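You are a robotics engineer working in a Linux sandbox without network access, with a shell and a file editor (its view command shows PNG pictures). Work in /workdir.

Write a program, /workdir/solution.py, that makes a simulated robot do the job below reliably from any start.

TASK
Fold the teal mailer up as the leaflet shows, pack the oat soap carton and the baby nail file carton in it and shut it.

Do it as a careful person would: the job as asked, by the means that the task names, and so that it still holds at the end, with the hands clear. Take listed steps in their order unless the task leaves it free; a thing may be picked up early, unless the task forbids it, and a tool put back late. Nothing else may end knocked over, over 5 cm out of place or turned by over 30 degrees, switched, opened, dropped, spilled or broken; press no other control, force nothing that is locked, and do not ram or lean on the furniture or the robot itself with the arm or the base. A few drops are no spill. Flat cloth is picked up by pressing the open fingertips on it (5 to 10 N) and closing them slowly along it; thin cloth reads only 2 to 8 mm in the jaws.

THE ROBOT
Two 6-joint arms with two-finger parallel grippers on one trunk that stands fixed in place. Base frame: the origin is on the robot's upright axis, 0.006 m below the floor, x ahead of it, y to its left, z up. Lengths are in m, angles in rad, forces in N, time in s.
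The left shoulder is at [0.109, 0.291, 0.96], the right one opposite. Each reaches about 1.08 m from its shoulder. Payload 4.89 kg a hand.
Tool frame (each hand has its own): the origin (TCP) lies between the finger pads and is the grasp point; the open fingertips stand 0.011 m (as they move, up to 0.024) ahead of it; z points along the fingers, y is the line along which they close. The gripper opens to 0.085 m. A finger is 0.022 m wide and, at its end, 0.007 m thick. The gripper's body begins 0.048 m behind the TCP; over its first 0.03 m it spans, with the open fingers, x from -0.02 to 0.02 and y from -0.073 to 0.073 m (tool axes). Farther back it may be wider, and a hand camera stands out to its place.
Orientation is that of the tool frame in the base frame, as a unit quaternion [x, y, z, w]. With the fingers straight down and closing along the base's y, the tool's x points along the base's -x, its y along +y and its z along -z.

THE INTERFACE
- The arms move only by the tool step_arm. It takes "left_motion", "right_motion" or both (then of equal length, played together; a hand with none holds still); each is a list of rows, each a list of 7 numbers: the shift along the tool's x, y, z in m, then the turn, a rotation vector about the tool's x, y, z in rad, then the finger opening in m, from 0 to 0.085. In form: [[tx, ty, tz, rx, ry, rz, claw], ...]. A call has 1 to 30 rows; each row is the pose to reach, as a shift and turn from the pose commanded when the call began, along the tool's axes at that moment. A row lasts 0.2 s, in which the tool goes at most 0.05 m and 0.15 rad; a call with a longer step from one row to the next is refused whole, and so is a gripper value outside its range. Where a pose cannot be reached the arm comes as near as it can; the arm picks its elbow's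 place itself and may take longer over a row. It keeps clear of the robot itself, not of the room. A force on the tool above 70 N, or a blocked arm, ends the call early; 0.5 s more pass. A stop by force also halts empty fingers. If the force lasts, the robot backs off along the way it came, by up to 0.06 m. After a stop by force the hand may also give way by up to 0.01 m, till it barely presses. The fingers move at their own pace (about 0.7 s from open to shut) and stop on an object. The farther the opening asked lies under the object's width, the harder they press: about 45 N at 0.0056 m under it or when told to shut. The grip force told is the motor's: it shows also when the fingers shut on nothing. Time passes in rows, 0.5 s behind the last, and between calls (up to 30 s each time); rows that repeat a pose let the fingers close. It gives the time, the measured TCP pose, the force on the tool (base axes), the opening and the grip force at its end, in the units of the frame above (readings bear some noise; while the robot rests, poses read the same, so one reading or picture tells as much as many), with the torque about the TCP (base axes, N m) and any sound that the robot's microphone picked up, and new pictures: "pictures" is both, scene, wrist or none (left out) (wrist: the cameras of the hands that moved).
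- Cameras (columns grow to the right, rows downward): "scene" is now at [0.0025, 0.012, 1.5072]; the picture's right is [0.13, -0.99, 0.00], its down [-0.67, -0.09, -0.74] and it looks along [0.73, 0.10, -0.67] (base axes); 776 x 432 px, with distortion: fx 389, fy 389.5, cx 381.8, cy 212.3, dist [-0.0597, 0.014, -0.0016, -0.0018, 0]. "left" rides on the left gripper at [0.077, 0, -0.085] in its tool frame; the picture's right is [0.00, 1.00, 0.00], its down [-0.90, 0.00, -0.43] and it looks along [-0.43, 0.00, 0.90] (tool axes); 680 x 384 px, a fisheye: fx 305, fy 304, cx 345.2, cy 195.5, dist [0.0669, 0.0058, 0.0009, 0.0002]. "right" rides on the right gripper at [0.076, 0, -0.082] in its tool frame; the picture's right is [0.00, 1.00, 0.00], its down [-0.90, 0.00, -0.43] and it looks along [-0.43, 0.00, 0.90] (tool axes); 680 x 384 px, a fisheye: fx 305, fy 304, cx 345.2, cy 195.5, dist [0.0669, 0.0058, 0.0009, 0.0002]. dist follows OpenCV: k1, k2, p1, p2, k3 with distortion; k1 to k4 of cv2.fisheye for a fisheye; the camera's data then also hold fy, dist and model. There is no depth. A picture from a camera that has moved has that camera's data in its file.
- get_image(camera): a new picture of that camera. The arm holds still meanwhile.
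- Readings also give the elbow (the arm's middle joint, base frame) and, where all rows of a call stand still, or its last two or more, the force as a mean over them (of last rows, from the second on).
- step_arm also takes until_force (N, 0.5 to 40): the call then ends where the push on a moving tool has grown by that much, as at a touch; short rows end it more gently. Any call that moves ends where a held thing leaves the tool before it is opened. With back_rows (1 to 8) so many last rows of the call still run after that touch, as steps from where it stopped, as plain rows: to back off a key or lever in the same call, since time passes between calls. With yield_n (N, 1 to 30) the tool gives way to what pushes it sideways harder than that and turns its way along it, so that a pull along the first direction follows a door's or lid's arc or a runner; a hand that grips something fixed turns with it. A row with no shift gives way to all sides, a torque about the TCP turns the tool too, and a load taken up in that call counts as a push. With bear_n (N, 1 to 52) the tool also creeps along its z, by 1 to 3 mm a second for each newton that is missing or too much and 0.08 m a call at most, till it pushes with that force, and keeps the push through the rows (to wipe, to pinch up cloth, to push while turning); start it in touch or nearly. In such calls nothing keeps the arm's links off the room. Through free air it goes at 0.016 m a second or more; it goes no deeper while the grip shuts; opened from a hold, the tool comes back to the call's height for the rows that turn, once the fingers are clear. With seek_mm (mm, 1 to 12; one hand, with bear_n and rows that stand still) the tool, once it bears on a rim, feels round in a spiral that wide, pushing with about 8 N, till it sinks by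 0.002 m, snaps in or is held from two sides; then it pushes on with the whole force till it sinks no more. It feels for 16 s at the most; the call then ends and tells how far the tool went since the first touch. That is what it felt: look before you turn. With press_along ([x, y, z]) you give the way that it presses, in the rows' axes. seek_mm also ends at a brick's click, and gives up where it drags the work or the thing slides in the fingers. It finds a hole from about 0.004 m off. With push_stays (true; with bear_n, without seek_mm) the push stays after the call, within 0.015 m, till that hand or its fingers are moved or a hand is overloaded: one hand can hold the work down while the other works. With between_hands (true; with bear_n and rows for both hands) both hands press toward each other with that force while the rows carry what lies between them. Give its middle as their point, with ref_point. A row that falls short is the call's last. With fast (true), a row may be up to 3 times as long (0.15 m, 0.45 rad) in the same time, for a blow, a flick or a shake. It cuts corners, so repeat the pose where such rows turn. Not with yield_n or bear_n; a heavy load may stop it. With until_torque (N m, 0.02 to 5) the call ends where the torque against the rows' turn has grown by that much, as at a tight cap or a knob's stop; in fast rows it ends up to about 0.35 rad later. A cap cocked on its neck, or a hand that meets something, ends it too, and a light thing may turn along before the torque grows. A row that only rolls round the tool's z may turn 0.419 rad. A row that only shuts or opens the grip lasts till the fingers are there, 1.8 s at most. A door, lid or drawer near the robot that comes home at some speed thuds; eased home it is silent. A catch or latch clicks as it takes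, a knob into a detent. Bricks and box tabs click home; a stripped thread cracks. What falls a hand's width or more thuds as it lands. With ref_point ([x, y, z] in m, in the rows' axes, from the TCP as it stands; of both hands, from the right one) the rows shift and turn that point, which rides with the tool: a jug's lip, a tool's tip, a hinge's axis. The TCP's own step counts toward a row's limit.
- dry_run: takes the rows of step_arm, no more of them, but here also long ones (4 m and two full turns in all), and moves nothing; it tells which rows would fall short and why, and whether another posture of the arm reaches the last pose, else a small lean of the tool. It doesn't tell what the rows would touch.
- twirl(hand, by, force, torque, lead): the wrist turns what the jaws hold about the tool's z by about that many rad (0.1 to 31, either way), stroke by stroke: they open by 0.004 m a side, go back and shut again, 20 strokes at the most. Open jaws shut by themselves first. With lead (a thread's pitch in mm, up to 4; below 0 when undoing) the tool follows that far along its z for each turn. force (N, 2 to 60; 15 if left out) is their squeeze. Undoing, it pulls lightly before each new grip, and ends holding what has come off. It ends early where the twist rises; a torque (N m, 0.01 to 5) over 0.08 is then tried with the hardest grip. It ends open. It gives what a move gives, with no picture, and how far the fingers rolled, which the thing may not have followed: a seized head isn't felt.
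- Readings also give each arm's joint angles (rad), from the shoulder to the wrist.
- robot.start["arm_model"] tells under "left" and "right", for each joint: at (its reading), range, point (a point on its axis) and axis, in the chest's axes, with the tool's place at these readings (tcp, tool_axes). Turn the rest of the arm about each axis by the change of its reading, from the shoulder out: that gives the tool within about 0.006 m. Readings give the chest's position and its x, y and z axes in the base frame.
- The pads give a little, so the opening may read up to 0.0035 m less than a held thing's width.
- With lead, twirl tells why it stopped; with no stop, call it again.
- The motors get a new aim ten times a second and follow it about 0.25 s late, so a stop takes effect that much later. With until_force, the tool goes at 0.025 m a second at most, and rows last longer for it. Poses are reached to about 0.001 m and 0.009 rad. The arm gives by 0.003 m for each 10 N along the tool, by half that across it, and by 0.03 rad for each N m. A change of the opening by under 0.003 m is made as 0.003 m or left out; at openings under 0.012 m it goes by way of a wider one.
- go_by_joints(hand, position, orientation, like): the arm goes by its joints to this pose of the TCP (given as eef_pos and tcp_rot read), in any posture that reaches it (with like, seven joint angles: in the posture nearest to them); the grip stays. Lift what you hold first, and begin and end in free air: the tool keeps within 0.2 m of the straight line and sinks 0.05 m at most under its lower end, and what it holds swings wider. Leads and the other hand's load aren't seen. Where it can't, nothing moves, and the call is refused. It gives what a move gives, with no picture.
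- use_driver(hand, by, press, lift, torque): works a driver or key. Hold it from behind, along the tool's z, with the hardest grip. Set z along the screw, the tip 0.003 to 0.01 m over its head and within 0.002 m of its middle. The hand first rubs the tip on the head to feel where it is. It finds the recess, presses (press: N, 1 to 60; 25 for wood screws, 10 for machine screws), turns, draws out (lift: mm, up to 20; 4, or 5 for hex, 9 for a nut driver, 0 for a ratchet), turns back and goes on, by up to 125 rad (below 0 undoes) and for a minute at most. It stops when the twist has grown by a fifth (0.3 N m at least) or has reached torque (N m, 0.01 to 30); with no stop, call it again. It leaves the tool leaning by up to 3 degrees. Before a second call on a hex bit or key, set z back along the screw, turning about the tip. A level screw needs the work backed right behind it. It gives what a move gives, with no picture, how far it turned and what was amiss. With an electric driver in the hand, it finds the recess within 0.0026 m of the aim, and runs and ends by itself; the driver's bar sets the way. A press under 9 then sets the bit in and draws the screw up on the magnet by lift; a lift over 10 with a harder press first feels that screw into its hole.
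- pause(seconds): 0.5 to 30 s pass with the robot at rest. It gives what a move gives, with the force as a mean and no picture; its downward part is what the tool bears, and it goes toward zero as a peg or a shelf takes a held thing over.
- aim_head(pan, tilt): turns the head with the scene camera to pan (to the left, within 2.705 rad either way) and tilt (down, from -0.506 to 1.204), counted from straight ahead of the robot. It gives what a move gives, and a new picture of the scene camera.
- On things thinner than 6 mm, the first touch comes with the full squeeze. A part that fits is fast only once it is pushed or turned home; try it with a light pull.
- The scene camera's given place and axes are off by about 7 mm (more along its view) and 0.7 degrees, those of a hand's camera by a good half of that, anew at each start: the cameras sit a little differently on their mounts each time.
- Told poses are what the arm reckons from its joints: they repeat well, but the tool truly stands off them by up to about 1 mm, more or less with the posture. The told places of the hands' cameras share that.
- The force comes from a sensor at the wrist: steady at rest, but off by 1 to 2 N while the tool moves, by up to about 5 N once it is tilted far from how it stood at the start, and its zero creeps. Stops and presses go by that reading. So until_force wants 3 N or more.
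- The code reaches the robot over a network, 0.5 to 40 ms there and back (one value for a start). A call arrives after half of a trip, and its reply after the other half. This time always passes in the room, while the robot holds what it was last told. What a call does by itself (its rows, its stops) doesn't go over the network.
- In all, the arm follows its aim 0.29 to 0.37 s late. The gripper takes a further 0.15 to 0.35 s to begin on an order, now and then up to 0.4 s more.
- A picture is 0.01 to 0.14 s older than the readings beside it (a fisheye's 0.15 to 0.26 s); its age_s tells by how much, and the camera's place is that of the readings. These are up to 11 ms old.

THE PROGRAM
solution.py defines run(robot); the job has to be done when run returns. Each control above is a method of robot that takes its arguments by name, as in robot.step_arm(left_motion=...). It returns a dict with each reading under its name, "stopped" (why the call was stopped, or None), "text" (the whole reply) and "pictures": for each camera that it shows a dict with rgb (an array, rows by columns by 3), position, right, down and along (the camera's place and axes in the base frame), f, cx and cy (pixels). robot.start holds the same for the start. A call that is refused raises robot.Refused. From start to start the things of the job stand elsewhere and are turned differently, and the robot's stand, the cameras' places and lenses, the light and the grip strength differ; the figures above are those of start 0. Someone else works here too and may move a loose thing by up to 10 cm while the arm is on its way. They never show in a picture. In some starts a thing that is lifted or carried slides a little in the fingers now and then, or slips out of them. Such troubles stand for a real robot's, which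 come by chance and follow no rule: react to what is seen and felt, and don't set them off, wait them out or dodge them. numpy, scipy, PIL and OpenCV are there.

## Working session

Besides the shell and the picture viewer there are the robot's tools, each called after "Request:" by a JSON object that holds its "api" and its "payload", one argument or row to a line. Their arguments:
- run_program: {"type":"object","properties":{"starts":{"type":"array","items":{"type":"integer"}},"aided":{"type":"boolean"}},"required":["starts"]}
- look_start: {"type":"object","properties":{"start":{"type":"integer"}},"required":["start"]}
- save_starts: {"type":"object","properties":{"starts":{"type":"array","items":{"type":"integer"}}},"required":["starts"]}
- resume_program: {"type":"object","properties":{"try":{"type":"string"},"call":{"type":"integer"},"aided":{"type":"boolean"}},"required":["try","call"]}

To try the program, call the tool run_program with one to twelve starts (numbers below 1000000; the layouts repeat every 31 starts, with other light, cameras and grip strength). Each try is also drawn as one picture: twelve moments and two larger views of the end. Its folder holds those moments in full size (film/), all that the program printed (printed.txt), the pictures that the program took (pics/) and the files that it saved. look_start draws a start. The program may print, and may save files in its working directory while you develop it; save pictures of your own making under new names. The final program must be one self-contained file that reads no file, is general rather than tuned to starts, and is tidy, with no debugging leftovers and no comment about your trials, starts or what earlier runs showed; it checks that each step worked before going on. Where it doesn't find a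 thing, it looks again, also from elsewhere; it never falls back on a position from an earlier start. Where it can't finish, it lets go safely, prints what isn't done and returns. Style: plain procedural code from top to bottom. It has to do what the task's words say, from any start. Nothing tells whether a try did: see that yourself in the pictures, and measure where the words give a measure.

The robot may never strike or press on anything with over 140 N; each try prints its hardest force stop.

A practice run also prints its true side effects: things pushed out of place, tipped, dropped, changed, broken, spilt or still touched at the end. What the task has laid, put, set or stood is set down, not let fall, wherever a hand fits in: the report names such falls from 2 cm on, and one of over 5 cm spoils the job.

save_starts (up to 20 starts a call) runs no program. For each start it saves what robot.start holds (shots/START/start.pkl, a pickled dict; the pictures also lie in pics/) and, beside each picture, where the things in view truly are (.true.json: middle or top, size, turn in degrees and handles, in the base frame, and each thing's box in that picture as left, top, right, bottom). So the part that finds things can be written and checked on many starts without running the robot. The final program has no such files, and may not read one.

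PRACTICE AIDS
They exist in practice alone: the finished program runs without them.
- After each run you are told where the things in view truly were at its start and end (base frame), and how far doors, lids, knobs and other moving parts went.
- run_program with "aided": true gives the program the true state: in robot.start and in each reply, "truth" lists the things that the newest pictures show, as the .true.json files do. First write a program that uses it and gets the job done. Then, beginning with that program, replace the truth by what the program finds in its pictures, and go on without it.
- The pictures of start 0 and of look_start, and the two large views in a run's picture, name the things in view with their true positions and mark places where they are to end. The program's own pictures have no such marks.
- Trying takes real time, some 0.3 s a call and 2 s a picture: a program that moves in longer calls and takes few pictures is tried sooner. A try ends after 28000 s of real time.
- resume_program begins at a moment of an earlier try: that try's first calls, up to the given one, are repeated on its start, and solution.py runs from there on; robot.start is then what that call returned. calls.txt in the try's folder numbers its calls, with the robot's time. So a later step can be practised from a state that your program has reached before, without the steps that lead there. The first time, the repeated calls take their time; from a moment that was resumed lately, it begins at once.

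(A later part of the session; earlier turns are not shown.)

```bash
cd /workdir; python3 -c "
for s in [301,304,307,310,313,316,319,322,325,328,330,334,303,302]: print(s,s%31)"
```

```text
301 22
304 25
307 28
310 0
313 3
316 6
319 9
322 12
325 15
328 18
330 20
334 24
303 24
302 23
```

Request:
{"api": "run_program", "payload": {
  "starts": [301,304,307,310,313,316,319,322,325,328,330,334]
}}

```text
start 301: the program ran to its end; ended at 676 s after 377 calls; force stops 0; side effects: none; picture: runs/085_start301/film.png
truly, at the start (base frame, m): teal mailer middle [0.77, 0.117, 0.737], turned -72.0 degrees; oat soap carton middle [0.724, -0.279, 0.75], turned -53.0 degrees; teal mailer inside top [0.773, 0.118, 0.739], turned -72.0 degrees; baby nail file carton middle [0.777, -0.35, 0.748], turned -53.0 degrees; gift tray middle [0.75, -0.315, 0.741], turned -53.0 degrees; teal mailer left front ear middle [0.652, 0.2, 0.737], turned to -0.0 degrees (shut 90.0, open 0.0); teal mailer front wall middle [0.686, 0.09, 0.737], turned to -0.0 degrees (shut 90.0, open 0.0); teal mailer left outer wall middle [0.732, 0.236, 0.737], turned to 0.0 degrees (shut 90.0, open 0.0); teal mailer left wall top middle [0.721, 0.269, 0.737], turned to -0.0 degrees (shut 90.0, open 0.0); teal mailer right front ear middle [0.722, -0.019, 0.737], turned to -0.0 degrees (shut 90.0, open 0.0); teal mailer right inner wall middle [0.829, -0.068, 0.737], turned to -0.0 degrees (shut 90.0, open 0.0); teal mailer left inner wall middle [0.71, 0.302, 0.737], turned to -0.0 degrees (shut 90.0, open 0.0); teal mailer right wall top middle [0.818, -0.035, 0.737], turned to -0.0 degrees (shut 90.0, open 0.0); teal mailer right outer wall middle [0.808, -0.002, 0.737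], turned to 0.0 degrees (shut 90.0, open 0.0); teal mailer left back ear middle [0.817, 0.253, 0.737], turned to 0.0 degrees (shut 90.0, open 0.0); teal mailer back wall middle [0.854, 0.144, 0.737], turned to -0.0 degrees (shut 90.0, open 0.0)
truly, at the end (base frame, m): teal mailer middle [0.761, 0.128, 0.737], turned -97.0 degrees; teal mailer right wall top middle [0.75, 0.038, 0.8], turned to 92.6 degrees (shut 90.0, open 0.0); teal mailer left wall top middle [0.772, 0.218, 0.8], turned to 93.6 degrees (shut 90.0, open 0.0); teal mailer right outer wall middle [0.75, 0.035, 0.769], turned to 89.6 degrees (shut 90.0, open 0.0); teal mailer left outer wall middle [0.773, 0.221, 0.769], turned to 89.6 degrees (shut 90.0, open 0.0); teal mailer right lid wing middle [0.752, 0.046, 0.775], turned to 87.9 degrees (shut 90.0, open 0.0); teal mailer right inner wall middle [0.751, 0.042, 0.769], turned to 87.8 degrees (shut 90.0, open 0.0); teal mailer left inner wall middle [0.772, 0.214, 0.769], turned to 85.9 degrees (shut 90.0, open 0.0); teal mailer lid middle [0.762, 0.128, 0.798], turned to 91.2 degrees (shut 90.0, open 0.0); teal mailer front wall middle [0.705, 0.135, 0.768], turned to 89.2 degrees (shut 90.0, open 0.0); gift tray middle [0.75, -0.315, 0.741], turned -53.0 degrees
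truly, parts that move: teal mailer left front ear turns from 90 (shut) to 0 (open) degrees: -0 at the start, -0 to 143.9 on the way, 89.5 at the end; teal mailer front wall turns from 90 (shut) to 0 (open) degrees: -0 at the start, -0 to 129.6 on the way, 89.2 at the end; teal mailer left outer wall turns from 90 (shut) to 0 (open) degrees: 0 at the start, 0 to 90.5 on the way, 89.6 at the end; teal mailer left wall top turns from 90 (shut) to 0 (open) degrees: -0 at the start, -0.4 to 95.1 on the way, 93.6 at the end; teal mailer right front ear turns from 90 (shut) to 0 (open) degrees: -0 at the start, -0 to 141.4 on the way, 89.5 at the end; teal mailer right inner wall turns from 90 (shut) to 0 (open) degrees: -0 at the start, -0 to 139.2 on the way, 87.8 at the end; teal mailer left inner wall turns from 90 (shut) to 0 (open) degrees: -0 at the start, -0 to 138.6 on the way, 85.9 at the end; teal mailer right wall top turns from 90 (shut) to 0 (open) degrees: -0 at the start, -0 to 94.6 on the way, 92.6 at the end
The mailer is folded, packed and shut.

start 304: the program ran to its end; ended at 695 s after 389 calls; force stops 1, the hardest at 82 N; side effects: none; picture: runs/085_start304/film.png
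truly, at the start (base frame, m): teal mailer middle [0.625, 0.153, 0.734], turned -66.0 degrees; oat soap carton middle [0.821, -0.18, 0.748], turned -174.0 degrees; teal mailer inside top [0.628, 0.155, 0.736], turned -66.0 degrees; baby nail file carton middle [0.724, -0.19, 0.746], turned -174.0 degrees; teal mailer left back ear middle [0.656, 0.294, 0.734], turned to 0.0 degrees (shut 90.0, open 0.0); teal mailer left wall top middle [0.559, 0.299, 0.734], turned to -0.0 degrees (shut 90.0, open 0.0); teal mailer left outer wall middle [0.573, 0.267, 0.734], turned to 0.0 degrees (shut 90.0, open 0.0); teal mailer left inner wall middle [0.545, 0.33, 0.734], turned to -0.0 degrees (shut 90.0, open 0.0); teal mailer left lid wing middle [0.741, 0.321, 0.734], turned to 0.0 degrees (shut 90.0, open 0.0); teal mailer back wall middle [0.705, 0.189, 0.734], turned to -0.0 degrees (shut 90.0, open 0.0); gift tray middle [0.772, -0.185, 0.738], turned -174.0 degrees; teal mailer left front ear middle [0.498, 0.223, 0.734], turned to -0.0 degrees (shut 90.0, open 0.0); teal mailer lid middle [0.784, 0.225, 0.734], turned to -0.0 degrees (shut 90.0, open 0.0); teal mailer front wall middle [0.545, 0.117, 0.734], turned to -0.0 degrees (shut 90.0, open 0.0); teal mailer tuck flap middle [0.859, 0.259, 0.734], turned to -0.0 degrees (shut 90.0, open 0.0); teal mailer right back ear middle [0.751, 0.084, 0.734], turned to 0.0 degrees (shut 90.0, open 0.0)
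truly, at the end (base frame, m): teal mailer middle [0.65, 0.164, 0.734], turned -92.0 degrees; teal mailer right wall top middle [0.647, 0.074, 0.797], turned to 93.0 degrees (shut 90.0, open 0.0); teal mailer left wall top middle [0.652, 0.254, 0.797], turned to 93.5 degrees (shut 90.0, open 0.0); teal mailer right outer wall middle [0.647, 0.07, 0.766], turned to 89.6 degrees (shut 90.0, open 0.0); teal mailer left outer wall middle [0.652, 0.257, 0.766], turned to 89.6 degrees (shut 90.0, open 0.0); teal mailer right lid wing middle [0.649, 0.081, 0.772], turned to 87.9 degrees (shut 90.0, open 0.0); teal mailer right inner wall middle [0.648, 0.077, 0.766], turned to 87.4 degrees (shut 90.0, open 0.0); teal mailer left inner wall middle [0.652, 0.25, 0.766], turned to 85.9 degrees (shut 90.0, open 0.0); teal mailer lid middle [0.65, 0.164, 0.795], turned to 91.3 degrees (shut 90.0, open 0.0); teal mailer front wall middle [0.593, 0.165, 0.766], turned to 89.3 degrees (shut 90.0, open 0.0); gift tray middle [0.773, -0.185, 0.738], turned -174.0 degrees
truly, parts that move: teal mailer left back ear turns from 90 (shut) to 0 (open) degrees: 0 at the start, 0 to 142.5 on the way, 89.5 at the end; teal mailer left wall top turns from 90 (shut) to 0 (open) degrees: -0 at the start, -0.3 to 95.1 on the way, 93.5 at the end; teal mailer left outer wall turns from 90 (shut) to 0 (open) degrees: 0 at the start, 0 to 90.5 on the way, 89.6 at the end; teal mailer left inner wall turns from 90 (shut) to 0 (open) degrees: -0 at the start, -0 to 138.2 on the way, 85.9 at the end; teal mailer left lid wing turns from 90 (shut) to 0 (open) degrees: 0 at the start, 0 to 94.6 on the way, 89 at the end; teal mailer back wall turns from 90 (shut) to 0 (open) degrees: -0 at the start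, -0 to 133.2 on the way, 91.1 at the end; teal mailer left front ear turns from 90 (shut) to 0 (open) degrees: -0 at the start, -0 to 144.2 on the way, 89.5 at the end; teal mailer lid turns from 90 (shut) to 0 (open) degrees: -0 at the start, -69.2 to 91.3 on the way, 91.3 at the end
The mailer is folded, packed and shut.

start 307: the program ran to its end; ended at 664 s after 368 calls; force stops 0; side effects: none; picture: runs/085_start307/film.png
truly, at the start (base frame, m): teal mailer middle [0.737, 0.194, 0.739], turned -114.0 degrees; oat soap carton middle [0.891, -0.16, 0.753], turned -2.0 degrees; teal mailer inside top [0.741, 0.192, 0.74], turned -114.0 degrees; baby nail file carton middle [0.984, -0.164, 0.751], turned -2.0 degrees; teal mailer left front ear middle [0.705, 0.334, 0.739], turned to -0.0 degrees (shut 90.0, open 0.0); teal mailer left outer wall middle [0.788, 0.308, 0.739], turned to 0.0 degrees (shut 90.0, open 0.0); teal mailer front wall middle [0.657, 0.229, 0.739], turned to -0.0 degrees (shut 90.0, open 0.0); teal mailer left wall top middle [0.802, 0.34, 0.739], turned to -0.0 degrees (shut 90.0, open 0.0); teal mailer left inner wall middle [0.816, 0.371, 0.739], turned to -0.0 degrees (shut 90.0, open 0.0); teal mailer left back ear middle [0.863, 0.264, 0.739], turned to 0.0 degrees (shut 90.0, open 0.0); teal mailer back wall middle [0.818, 0.158, 0.739], turned to -0.0 degrees (shut 90.0, open 0.0); teal mailer right front ear middle [0.612, 0.124, 0.739], turned to -0.0 degrees (shut 90.0, open 0.0); teal mailer right outer wall middle [0.687, 0.08, 0.739], turned to 0.0 degrees (shut 90.0, open 0.0); teal mailer left lid wing middle [0.94, 0.219, 0.739], turned to 0.0 degrees (shut 90.0, open 0.0); teal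 mailer right wall top middle [0.673, 0.048, 0.739], turned to -0.0 degrees (shut 90.0, open 0.0); teal mailer right back ear middle [0.77, 0.054, 0.739], turned to 0.0 degrees (shut 90.0, open 0.0)
truly, at the end (base frame, m): teal mailer middle [0.729, 0.16, 0.739], turned -85.0 degrees; teal mailer left wall top middle [0.722, 0.25, 0.802], turned to 93.3 degrees (shut 90.0, open 0.0); teal mailer left outer wall middle [0.722, 0.253, 0.771], turned to 89.6 degrees (shut 90.0, open 0.0); teal mailer left inner wall middle [0.722, 0.246, 0.771], turned to 86.1 degrees (shut 90.0, open 0.0); teal mailer lid middle [0.729, 0.16, 0.8], turned to 91.2 degrees (shut 90.0, open 0.0); teal mailer front wall middle [0.672, 0.156, 0.77], turned to 89.2 degrees (shut 90.0, open 0.0); teal mailer right wall top middle [0.736, 0.07, 0.802], turned to 82.3 degrees (shut 90.0, open 0.0); teal mailer right inner wall middle [0.736, 0.073, 0.772], turned to 98.0 degrees (shut 90.0, open 0.0); teal mailer right outer wall middle [0.736, 0.067, 0.771], turned to 89.7 degrees (shut 90.0, open 0.0)
truly, parts that move: teal mailer left front ear turns from 90 (shut) to 0 (open) degrees: -0 at the start, -0 to 144.2 on the way, 89.5 at the end; teal mailer left outer wall turns from 90 (shut) to 0 (open) degrees: 0 at the start, 0 to 90.5 on the way, 89.6 at the end; teal mailer front wall turns from 90 (shut) to 0 (open) degrees: -0 at the start, -0 to 130.4 on the way, 89.2 at the end; teal mailer left wall top turns from 90 (shut) to 0 (open) degrees: -0 at the start, -0.3 to 94.7 on the way, 93.3 at the end; teal mailer left inner wall turns from 90 (shut) to 0 (open) degrees: -0 at the start, -0 to 140.8 on the way, 86.1 at the end; teal mailer left back ear turns from 90 (shut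) to 0 (open) degrees: 0 at the start, 0 to 143.6 on the way, 89.5 at the end; teal mailer back wall turns from 90 (shut) to 0 (open) degrees: -0 at the start, -0 to 132.6 on the way, 91.1 at the end; teal mailer right front ear turns from 90 (shut) to 0 (open) degrees: -0 at the start, -0 to 140.9 on the way, 89.5 at the end
The mailer is folded, packed and shut.

start 310: the program ran to its end; ended at 668 s after 368 calls; force stops 0; side effects: none; picture: runs/085_start310/film.png
truly, at the start (base frame, m): teal mailer middle [0.777, 0.3, 0.748], turned -110.0 degrees; oat soap carton middle [0.978, 0.012, 0.76], turned -155.0 degrees; teal mailer inside top [0.781, 0.298, 0.749], turned -110.0 degrees; baby nail file carton middle [0.887, -0.03, 0.759], turned -155.0 degrees; teal mailer front wall middle [0.695, 0.33, 0.748], turned to -0.0 degrees (shut 90.0, open 0.0); teal mailer right front ear middle [0.656, 0.222, 0.748], turned to -0.0 degrees (shut 90.0, open 0.0); teal mailer left front ear middle [0.736, 0.438, 0.748], turned to -0.0 degrees (shut 90.0, open 0.0); teal mailer right outer wall middle [0.734, 0.183, 0.748], turned to 0.0 degrees (shut 90.0, open 0.0); teal mailer left outer wall middle [0.821, 0.417, 0.748], turned to 0.0 degrees (shut 90.0, open 0.0); teal mailer right inner wall middle [0.71, 0.118, 0.748], turned to -0.0 degrees (shut 90.0, open 0.0); teal mailer right wall top middle [0.722, 0.15, 0.748], turned to -0.0 degrees (shut 90.0, open 0.0); teal mailer left wall top middle [0.833, 0.45, 0.748], turned to -0.0 degrees (shut 90.0, open 0.0); teal mailer left inner wall middle [0.845, 0.482, 0.748], turned to -0.0 degrees (shut 90.0, open 0.0); teal mailer back wall middle [0.86, 0.269, 0.748], turned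 to -0.0 degrees (shut 90.0, open 0.0); teal mailer right back ear middle [0.818, 0.162, 0.748], turned to 0.0 degrees (shut 90.0, open 0.0); teal mailer left back ear middle [0.898, 0.377, 0.748], turned to 0.0 degrees (shut 90.0, open 0.0)
truly, at the end (base frame, m): teal mailer middle [0.758, 0.224, 0.748], turned -90.0 degrees; teal mailer left wall top middle [0.758, 0.314, 0.811], turned to 79.7 degrees (shut 90.0, open 0.0); teal mailer left outer wall middle [0.758, 0.318, 0.779], turned to 89.6 degrees (shut 90.0, open 0.0); teal mailer left inner wall middle [0.758, 0.311, 0.781], turned to 99.6 degrees (shut 90.0, open 0.0); teal mailer lid middle [0.758, 0.224, 0.808], turned to 91.3 degrees (shut 90.0, open 0.0); teal mailer front wall middle [0.701, 0.224, 0.779], turned to 89.3 degrees (shut 90.0, open 0.0); teal mailer right wall top middle [0.758, 0.134, 0.81], turned to 92.4 degrees (shut 90.0, open 0.0); teal mailer right lid wing middle [0.759, 0.141, 0.785], turned to 87.9 degrees (shut 90.0, open 0.0); teal mailer right inner wall middle [0.758, 0.137, 0.779], turned to 88.0 degrees (shut 90.0, open 0.0); teal mailer right outer wall middle [0.758, 0.131, 0.779], turned to 89.6 degrees (shut 90.0, open 0.0)
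truly, parts that move: teal mailer front wall turns from 90 (shut) to 0 (open) degrees: -0 at the start, -0 to 126.7 on the way, 89.3 at the end; teal mailer right front ear turns from 90 (shut) to 0 (open) degrees: -0 at the start, -0 to 141 on the way, 89.5 at the end; teal mailer left front ear turns from 90 (shut) to 0 (open) degrees: -0 at the start, -0 to 143 on the way, 89.5 at the end; teal mailer right outer wall turns from 90 (shut) to 0 (open) degrees: 0 at the start, 0 to 90.5 on the way, 89.6 at the end; teal mailer left outer wall turns from 90 (shut) to 0 (open) degrees: 0 at the start, 0 to 90.6 on the way, 89.6 at the end; teal mailer right inner wall turns from 90 (shut) to 0 (open) degrees: -0 at the start, -0 to 140.4 on the way, 88 at the end; teal mailer right wall top turns from 90 (shut) to 0 (open) degrees: -0 at the start, -0 to 94.5 on the way, 92.4 at the end; teal mailer left wall top turns from 90 (shut) to 0 (open) degrees: -0 at the start, -0.3 to 81 on the way, 79.7 at the end
The mailer is folded, packed and shut.

start 313: the program ran to its end; ended at 644 s after 356 calls; force stops 0; side effects: none; picture: runs/085_start313/film.png
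truly, at the start (base frame, m): teal mailer middle [0.747, 0.231, 0.733], turned -110.0 degrees; oat soap carton middle [0.854, -0.111, 0.746], turned -39.0 degrees; teal mailer inside top [0.751, 0.229, 0.734], turned -110.0 degrees; baby nail file carton middle [0.932, -0.175, 0.745], turned -39.0 degrees; teal mailer front wall middle [0.664, 0.26, 0.733], turned to -0.0 degrees (shut 90.0, open 0.0); teal mailer left front ear middle [0.704, 0.368, 0.733], turned to -0.0 degrees (shut 90.0, open 0.0); teal mailer right front ear middle [0.627, 0.151, 0.733], turned to -0.0 degrees (shut 90.0, open 0.0); teal mailer left outer wall middle [0.789, 0.348, 0.733], turned to 0.0 degrees (shut 90.0, open 0.0); teal mailer left wall top middle [0.801, 0.381, 0.733], turned to -0.0 degrees (shut 90.0, open 0.0); teal mailer left inner wall middle [0.812, 0.414, 0.733], turned to -0.0 degrees (shut 90.0, open 0.0); teal mailer right outer wall middle [0.705, 0.113, 0.733], turned to 0.0 degrees (shut 90.0, open 0.0); teal mailer right wall top middle [0.694, 0.08, 0.733], turned to -0.0 degrees (shut 90.0, open 0.0); teal mailer back wall middle [0.83, 0.201, 0.733], turned to -0.0 degrees (shut 90.0, open 0.0); teal mailer left back ear middle [0.867, 0.31, 0.733], turned to 0.0 degrees (shut 90.0, open 0.0); teal mailer right inner wall middle [0.682, 0.048, 0.733], turned to -0.0 degrees (shut 90.0, open 0.0); gift tray middle [0.893, -0.143, 0.737], turned -39.0 degrees
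truly, at the end (base frame, m): teal mailer middle [0.734, 0.18, 0.733], turned -78.0 degrees; teal mailer right wall top middle [0.752, 0.091, 0.796], turned to 82.8 degrees (shut 90.0, open 0.0); teal mailer left wall top middle [0.716, 0.268, 0.796], turned to 83.8 degrees (shut 90.0, open 0.0); teal mailer right outer wall middle [0.753, 0.088, 0.765], turned to 89.7 degrees (shut 90.0, open 0.0); teal mailer left outer wall middle [0.715, 0.271, 0.765], turned to 89.6 degrees (shut 90.0, open 0.0); teal mailer right lid wing middle [0.752, 0.099, 0.77], turned to 87.9 degrees (shut 90.0, open 0.0); teal mailer right inner wall middle [0.752, 0.094, 0.766], turned to 97.6 degrees (shut 90.0, open 0.0); teal mailer left inner wall middle [0.716, 0.264, 0.766], turned to 95.5 degrees (shut 90.0, open 0.0); teal mailer lid middle [0.734, 0.18, 0.794], turned to 91.3 degrees (shut 90.0, open 0.0); teal mailer front wall middle [0.678, 0.168, 0.764], turned to 89.3 degrees (shut 90.0, open 0.0); gift tray middle [0.893, -0.143, 0.737], turned -39.0 degrees
truly, parts that move: teal mailer front wall turns from 90 (shut) to 0 (open) degrees: -0 at the start, -0 to 132.1 on the way, 89.3 at the end; teal mailer left front ear turns from 90 (shut) to 0 (open) degrees: -0 at the start, -0 to 143.6 on the way, 89.5 at the end; teal mailer right front ear turns from 90 (shut) to 0 (open) degrees: -0 at the start, -0 to 140.4 on the way, 89.5 at the end; teal mailer left outer wall turns from 90 (shut) to 0 (open) degrees: 0 at the start, 0 to 90.5 on the way, 89.6 at the end; teal mailer left wall top turns from 90 (shut) to 0 (open) degrees: -0 at the start, -0.3 to 86.8 on the way, 83.8 at the end; teal mailer left inner wall turns from 90 (shut) to 0 (open) degrees: -0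 at the start, -0 to 141 on the way, 95.5 at the end; teal mailer right outer wall turns from 90 (shut) to 0 (open) degrees: 0 at the start, 0 to 90.5 on the way, 89.7 at the end; teal mailer right wall top turns from 90 (shut) to 0 (open) degrees: -0 at the start, -0.4 to 82.8 on the way, 82.8 at the end
The mailer is folded, packed and shut.

start 316: the program ran to its end; ended at 643 s after 364 calls; force stops 0; side effects: none; picture: runs/085_start316/film.png
truly, at the start (base frame, m): teal mailer middle [0.717, 0.089, 0.748], turned -115.0 degrees; oat soap carton middle [0.658, -0.323, 0.76], turned -40.0 degrees; teal mailer inside top [0.721, 0.088, 0.749], turned -115.0 degrees; baby nail file carton middle [0.73, -0.382, 0.759], turned -40.0 degrees; gift tray middle [0.694, -0.353, 0.751], turned -40.0 degrees; teal mailer front wall middle [0.638, 0.126, 0.748], turned to -0.0 degrees (shut 90.0, open 0.0); teal mailer right front ear middle [0.591, 0.021, 0.748], turned to -0.0 degrees (shut 90.0, open 0.0); teal mailer right inner wall middle [0.637, -0.087, 0.748], turned to -0.0 degrees (shut 90.0, open 0.0); teal mailer left front ear middle [0.686, 0.23, 0.748], turned to -0.0 degrees (shut 90.0, open 0.0); teal mailer right outer wall middle [0.665, -0.024, 0.748], turned to 0.0 degrees (shut 90.0, open 0.0); teal mailer right wall top middle [0.651, -0.056, 0.748], turned to -0.0 degrees (shut 90.0, open 0.0); teal mailer left outer wall middle [0.769, 0.203, 0.748], turned to 0.0 degrees (shut 90.0, open 0.0); teal mailer back wall middle [0.798, 0.053, 0.748], turned to -0.0 degrees (shut 90.0, open 0.0); teal mailer left wall top middle [0.784, 0.235, 0.748], turned to -0.0 degrees (shut 90.0, open 0.0); teal mailer right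 back ear middle [0.748, -0.051, 0.748], turned to 0.0 degrees (shut 90.0, open 0.0); teal mailer left inner wall middle [0.798, 0.266, 0.748], turned to -0.0 degrees (shut 90.0, open 0.0)
truly, at the end (base frame, m): teal mailer middle [0.74, 0.093, 0.748], turned -101.0 degrees; teal mailer right wall top middle [0.723, 0.005, 0.811], turned to 92.7 degrees (shut 90.0, open 0.0); teal mailer left wall top middle [0.756, 0.182, 0.811], turned to 92.2 degrees (shut 90.0, open 0.0); teal mailer right outer wall middle [0.722, 0.001, 0.78], turned to 89.6 degrees (shut 90.0, open 0.0); teal mailer left outer wall middle [0.757, 0.185, 0.78], turned to 89.6 degrees (shut 90.0, open 0.0); teal mailer right lid wing middle [0.725, 0.012, 0.785], turned to 87.9 degrees (shut 90.0, open 0.0); teal mailer right inner wall middle [0.723, 0.008, 0.78], turned to 87.7 degrees (shut 90.0, open 0.0); teal mailer left inner wall middle [0.756, 0.178, 0.78], turned to 87.2 degrees (shut 90.0, open 0.0); teal mailer lid middle [0.74, 0.093, 0.809], turned to 91.3 degrees (shut 90.0, open 0.0); teal mailer front wall middle [0.684, 0.104, 0.779], turned to 89.3 degrees (shut 90.0, open 0.0); gift tray middle [0.694, -0.353, 0.751], turned -40.0 degrees
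truly, parts that move: teal mailer front wall turns from 90 (shut) to 0 (open) degrees: -0 at the start, -0 to 128 on the way, 89.3 at the end; teal mailer right front ear turns from 90 (shut) to 0 (open) degrees: -0 at the start, -0 to 140.1 on the way, 89.5 at the end; teal mailer right inner wall turns from 90 (shut) to 0 (open) degrees: -0 at the start, -0 to 140.5 on the way, 87.7 at the end; teal mailer left front ear turns from 90 (shut) to 0 (open) degrees: -0 at the start, -0 to 144.9 on the way, 89.5 at the end; teal mailer right outer wall turns from 90 (shut) to 0 (open) degrees: 0 at the start, 0 to 90.5 on the way, 89.6 at the end; teal mailer right wall top turns from 90 (shut) to 0 (open) degrees: -0 at the start, -0 to 94.5 on the way, 92.7 at the end; teal mailer left outer wall turns from 90 (shut) to 0 (open) degrees: 0 at the start, 0 to 90.5 on the way, 89.6 at the end; teal mailer back wall turns from 90 (shut) to 0 (open) degrees: -0 at the start, -0 to 128.6 on the way, 91.1 at the end
The mailer is folded, packed and shut.

start 319: the program ran to its end; ended at 635 s after 356 calls; force stops 0; side effects: none; picture: runs/085_start319/film.png
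truly, at the start (base frame, m): teal mailer middle [0.683, 0.18, 0.744], turned -85.0 degrees; oat soap carton middle [0.685, -0.233, 0.758], turned -19.0 degrees; teal mailer inside top [0.687, 0.18, 0.745], turned -85.0 degrees; baby nail file carton middle [0.779, -0.266, 0.755], turned -19.0 degrees; teal mailer left outer wall middle [0.672, 0.304, 0.744], turned to 0.0 degrees (shut 90.0, open 0.0); teal mailer back wall middle [0.771, 0.187, 0.744], turned to -0.0 degrees (shut 90.0, open 0.0); teal mailer left back ear middle [0.76, 0.301, 0.744], turned to 0.0 degrees (shut 90.0, open 0.0); teal mailer left wall top middle [0.67, 0.339, 0.744], turned to -0.0 degrees (shut 90.0, open 0.0); teal mailer front wall middle [0.595, 0.172, 0.744], turned to -0.0 degrees (shut 90.0, open 0.0); teal mailer left front ear middle [0.587, 0.287, 0.744], turned to -0.0 degrees (shut 90.0, open 0.0); teal mailer left inner wall middle [0.667, 0.373, 0.744], turned to -0.0 degrees (shut 90.0, open 0.0); teal mailer left lid wing middle [0.848, 0.299, 0.744], turned to 0.0 degrees (shut 90.0, open 0.0); teal mailer lid middle [0.857, 0.194, 0.744], turned to -0.0 degrees (shut 90.0, open 0.0); teal mailer right outer wall middle [0.693, 0.055, 0.744], turned to 0.0 degrees (shut 90.0, open 0.0); teal mailer right back ear middle [0.778, 0.072, 0.744], turned to 0.0 degrees (shut 90.0, open 0.0); teal mailer right front ear middle [0.606, 0.058, 0.744], turned to -0.0 degrees (shut 90.0, open 0.0)
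truly, at the end (base frame, m): teal mailer middle [0.688, 0.19, 0.744], turned -99.0 degrees; teal mailer left wall top middle [0.702, 0.279, 0.807], turned to 93.5 degrees (shut 90.0, open 0.0); teal mailer right wall top middle [0.675, 0.101, 0.807], turned to 82.8 degrees (shut 90.0, open 0.0); teal mailer left outer wall middle [0.703, 0.282, 0.776], turned to 89.6 degrees (shut 90.0, open 0.0); teal mailer right outer wall middle [0.674, 0.097, 0.776], turned to 89.7 degrees (shut 90.0, open 0.0); teal mailer right inner wall middle [0.675, 0.104, 0.777], turned to 97.5 degrees (shut 90.0, open 0.0); teal mailer left inner wall middle [0.702, 0.275, 0.776], turned to 85.9 degrees (shut 90.0, open 0.0); teal mailer lid middle [0.689, 0.19, 0.805], turned to 91.2 degrees (shut 90.0, open 0.0); teal mailer front wall middle [0.632, 0.198, 0.775], turned to 89.2 degrees (shut 90.0, open 0.0); gift tray middle [0.733, -0.25, 0.747], turned -19.0 degrees
truly, parts that move: teal mailer left outer wall turns from 90 (shut) to 0 (open) degrees: 0 at the start, 0 to 90.5 on the way, 89.6 at the end; teal mailer back wall turns from 90 (shut) to 0 (open) degrees: -0 at the start, -0 to 135.3 on the way, 91.2 at the end; teal mailer left back ear turns from 90 (shut) to 0 (open) degrees: 0 at the start, -1.7 to 145.1 on the way, 89.5 at the end; teal mailer left wall top turns from 90 (shut) to 0 (open) degrees: -0 at the start, -0.3 to 95 on the way, 93.5 at the end; teal mailer front wall turns from 90 (shut) to 0 (open) degrees: -0 at the start, -0 to 127.7 on the way, 89.2 at the end; teal mailer left front ear turns from 90 (shut) to 0 (open) degrees: -0 at the start, -0 to 145.4 on the way, 89.5 at the end; teal mailer left inner wall turns from 90 (shut) to 0 (open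) degrees: -0 at the start, -0 to 140.6 on the way, 85.9 at the end; teal mailer left lid wing turns from 90 (shut) to 0 (open) degrees: 0 at the start, 0 to 95.1 on the way, 89 at the end
The mailer is folded, packed and shut.

start 322: the program ran to its end; ended at 654 s after 359 calls; force stops 0; side effects: none; picture: runs/085_start322/film.png
truly, at the start (base frame, m): teal mailer middle [0.741, -0.043, 0.739], turned -123.0 degrees; oat soap carton middle [0.7, -0.434, 0.753], turned 70.0 degrees; teal mailer inside top [0.744, -0.045, 0.741], turned -123.0 degrees; baby nail file carton middle [0.733, -0.342, 0.75], turned 70.0 degrees; teal mailer left front ear middle [0.731, 0.101, 0.739], turned to -0.0 degrees (shut 90.0, open 0.0); teal mailer front wall middle [0.667, 0.005, 0.739], turned to -0.0 degrees (shut 90.0, open 0.0); gift tray middle [0.717, -0.388, 0.742], turned 70.0 degrees; teal mailer right front ear middle [0.606, -0.092, 0.739], turned to -0.0 degrees (shut 90.0, open 0.0); teal mailer left outer wall middle [0.809, 0.062, 0.739], turned to 0.0 degrees (shut 90.0, open 0.0); teal mailer left wall top middle [0.828, 0.091, 0.739], turned to -0.0 degrees (shut 90.0, open 0.0); teal mailer left inner wall middle [0.847, 0.12, 0.739], turned to -0.0 degrees (shut 90.0, open 0.0); teal mailer right outer wall middle [0.673, -0.148, 0.739], turned to 0.0 degrees (shut 90.0, open 0.0); teal mailer left back ear middle [0.876, 0.006, 0.739], turned to 0.0 degrees (shut 90.0, open 0.0); teal mailer right wall top middle [0.654, -0.177, 0.739], turned to -0.0 degrees (shut 90.0, open 0.0); teal mailer right inner wall middle [0.635, -0.206, 0.739], turned to -0.0 degrees (shut 90.0, open 0.0); teal mailer back wall middle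 [0.815, -0.091, 0.739], turned to -0.0 degrees (shut 90.0, open 0.0)
truly, at the end (base frame, m): teal mailer middle [0.727, 0.02, 0.739], turned -98.0 degrees; teal mailer right wall top middle [0.715, -0.069, 0.803], turned to 82.4 degrees (shut 90.0, open 0.0); teal mailer left wall top middle [0.739, 0.109, 0.803], turned to 79.5 degrees (shut 90.0, open 0.0); teal mailer right outer wall middle [0.714, -0.072, 0.771], turned to 89.7 degrees (shut 90.0, open 0.0); teal mailer left outer wall middle [0.74, 0.113, 0.771], turned to 89.6 degrees (shut 90.0, open 0.0); teal mailer right lid wing middle [0.716, -0.062, 0.777], turned to 87.9 degrees (shut 90.0, open 0.0); teal mailer right inner wall middle [0.715, -0.066, 0.772], turned to 98.0 degrees (shut 90.0, open 0.0); teal mailer left inner wall middle [0.739, 0.106, 0.772], turned to 99.7 degrees (shut 90.0, open 0.0); teal mailer lid middle [0.727, 0.02, 0.8], turned to 91.2 degrees (shut 90.0, open 0.0); teal mailer front wall middle [0.671, 0.028, 0.77], turned to 89.3 degrees (shut 90.0, open 0.0); gift tray middle [0.717, -0.388, 0.742], turned 70.0 degrees
truly, parts that move: teal mailer left front ear turns from 90 (shut) to 0 (open) degrees: -0 at the start, -0 to 143.7 on the way, 89.5 at the end; teal mailer front wall turns from 90 (shut) to 0 (open) degrees: -0 at the start, -0 to 127.5 on the way, 89.3 at the end; teal mailer right front ear turns from 90 (shut) to 0 (open) degrees: -0 at the start, -0 to 142.1 on the way, 89.5 at the end; teal mailer left outer wall turns from 90 (shut) to 0 (open) degrees: 0 at the start, 0 to 90.5 on the way, 89.6 at the end; teal mailer left wall top turns from 90 (shut) to 0 (open) degrees: -0 at the start, -0.2 to 80.9 on the way, 79.5 at the end; teal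 mailer left inner wall turns from 90 (shut) to 0 (open) degrees: -0 at the start, -0 to 139.8 on the way, 99.7 at the end; teal mailer right outer wall turns from 90 (shut) to 0 (open) degrees: 0 at the start, 0 to 90.5 on the way, 89.7 at the end; teal mailer left back ear turns from 90 (shut) to 0 (open) degrees: 0 at the start, 0 to 143.9 on the way, 89.5 at the end
The mailer is folded, packed and shut.

start 325: the program ran to its end; ended at 647 s after 356 calls; force stops 0; side effects: none; picture: runs/085_start325/film.png
truly, at the start (base frame, m): teal mailer middle [0.642, 0.233, 0.748], turned -120.0 degrees; oat soap carton middle [0.82, -0.171, 0.76], turned 111.0 degrees; teal mailer inside top [0.645, 0.231, 0.749], turned -120.0 degrees; baby nail file carton middle [0.784, -0.077, 0.759], turned 111.0 degrees; teal mailer front wall middle [0.566, 0.276, 0.748], turned to -0.0 degrees (shut 90.0, open 0.0); teal mailer right front ear middle [0.51, 0.176, 0.748], turned to -0.0 degrees (shut 90.0, open 0.0); gift tray middle [0.802, -0.124, 0.751], turned 111.0 degrees; teal mailer left front ear middle [0.624, 0.375, 0.748], turned to -0.0 degrees (shut 90.0, open 0.0); teal mailer right outer wall middle [0.58, 0.124, 0.748], turned to 0.0 degrees (shut 90.0, open 0.0); teal mailer right inner wall middle [0.545, 0.064, 0.748], turned to -0.0 degrees (shut 90.0, open 0.0); teal mailer right wall top middle [0.562, 0.094, 0.748], turned to -0.0 degrees (shut 90.0, open 0.0); teal mailer left outer wall middle [0.704, 0.341, 0.748], turned to 0.0 degrees (shut 90.0, open 0.0); teal mailer right back ear middle [0.66, 0.09, 0.748], turned to 0.0 degrees (shut 90.0, open 0.0); teal mailer back wall middle [0.718, 0.189, 0.748],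 turned to -0.0 degrees (shut 90.0, open 0.0); teal mailer right lid wing middle [0.741, 0.054, 0.748], turned to 0.0 degrees (shut 90.0, open 0.0); teal mailer left wall top middle [0.722, 0.371, 0.748], turned to -0.0 degrees (shut 90.0, open 0.0)
truly, at the end (base frame, m): teal mailer middle [0.669, 0.245, 0.748], turned -89.0 degrees; teal mailer left wall top middle [0.667, 0.335, 0.81], turned to 93.8 degrees (shut 90.0, open 0.0); teal mailer right wall top middle [0.671, 0.155, 0.81], turned to 92.9 degrees (shut 90.0, open 0.0); teal mailer left outer wall middle [0.667, 0.338, 0.779], turned to 89.6 degrees (shut 90.0, open 0.0); teal mailer right outer wall middle [0.671, 0.151, 0.779], turned to 89.6 degrees (shut 90.0, open 0.0); teal mailer right lid wing middle [0.672, 0.162, 0.785], turned to 87.9 degrees (shut 90.0, open 0.0); teal mailer right inner wall middle [0.671, 0.158, 0.779], turned to 87.5 degrees (shut 90.0, open 0.0); teal mailer left inner wall middle [0.667, 0.331, 0.779], turned to 85.6 degrees (shut 90.0, open 0.0); teal mailer lid middle [0.669, 0.245, 0.808], turned to 91.2 degrees (shut 90.0, open 0.0); teal mailer front wall middle [0.612, 0.243, 0.779], turned to 89.2 degrees (shut 90.0, open 0.0); gift tray middle [0.802, -0.124, 0.751], turned 111.0 degrees
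truly, parts that move: teal mailer front wall turns from 90 (shut) to 0 (open) degrees: -0 at the start, -0 to 129.4 on the way, 89.2 at the end; teal mailer right front ear turns from 90 (shut) to 0 (open) degrees: -0 at the start, -0 to 141.3 on the way, 89.5 at the end; teal mailer left front ear turns from 90 (shut) to 0 (open) degrees: -0 at the start, -0 to 145.2 on the way, 89.5 at the end; teal mailer right outer wall turns from 90 (shut) to 0 (open) degrees: 0 at the start, 0 to 90.4 on the way, 89.6 at the end; teal mailer right inner wall turns from 90 (shut) to 0 (open) degrees: -0 at the start, -0 to 138 on the way, 87.5 at the end; teal mailer right wall top turns from 90 (shut) to 0 (open) degrees: -0 at the start, -0 to 94.6 on the way, 92.9 at the end; teal mailer left outer wall turns from 90 (shut) to 0 (open) degrees: 0 at the start, 0 to 90.4 on the way, 89.6 at the end; teal mailer right back ear turns from 90 (shut) to 0 (open) degrees: 0 at the start, 0 to 142.8 on the way, 89.5 at the end
The mailer is folded, packed and shut.

start 328: the program ran to its end; ended at 682 s after 363 calls; force stops 0; side effects: none; picture: runs/085_start328/film.png
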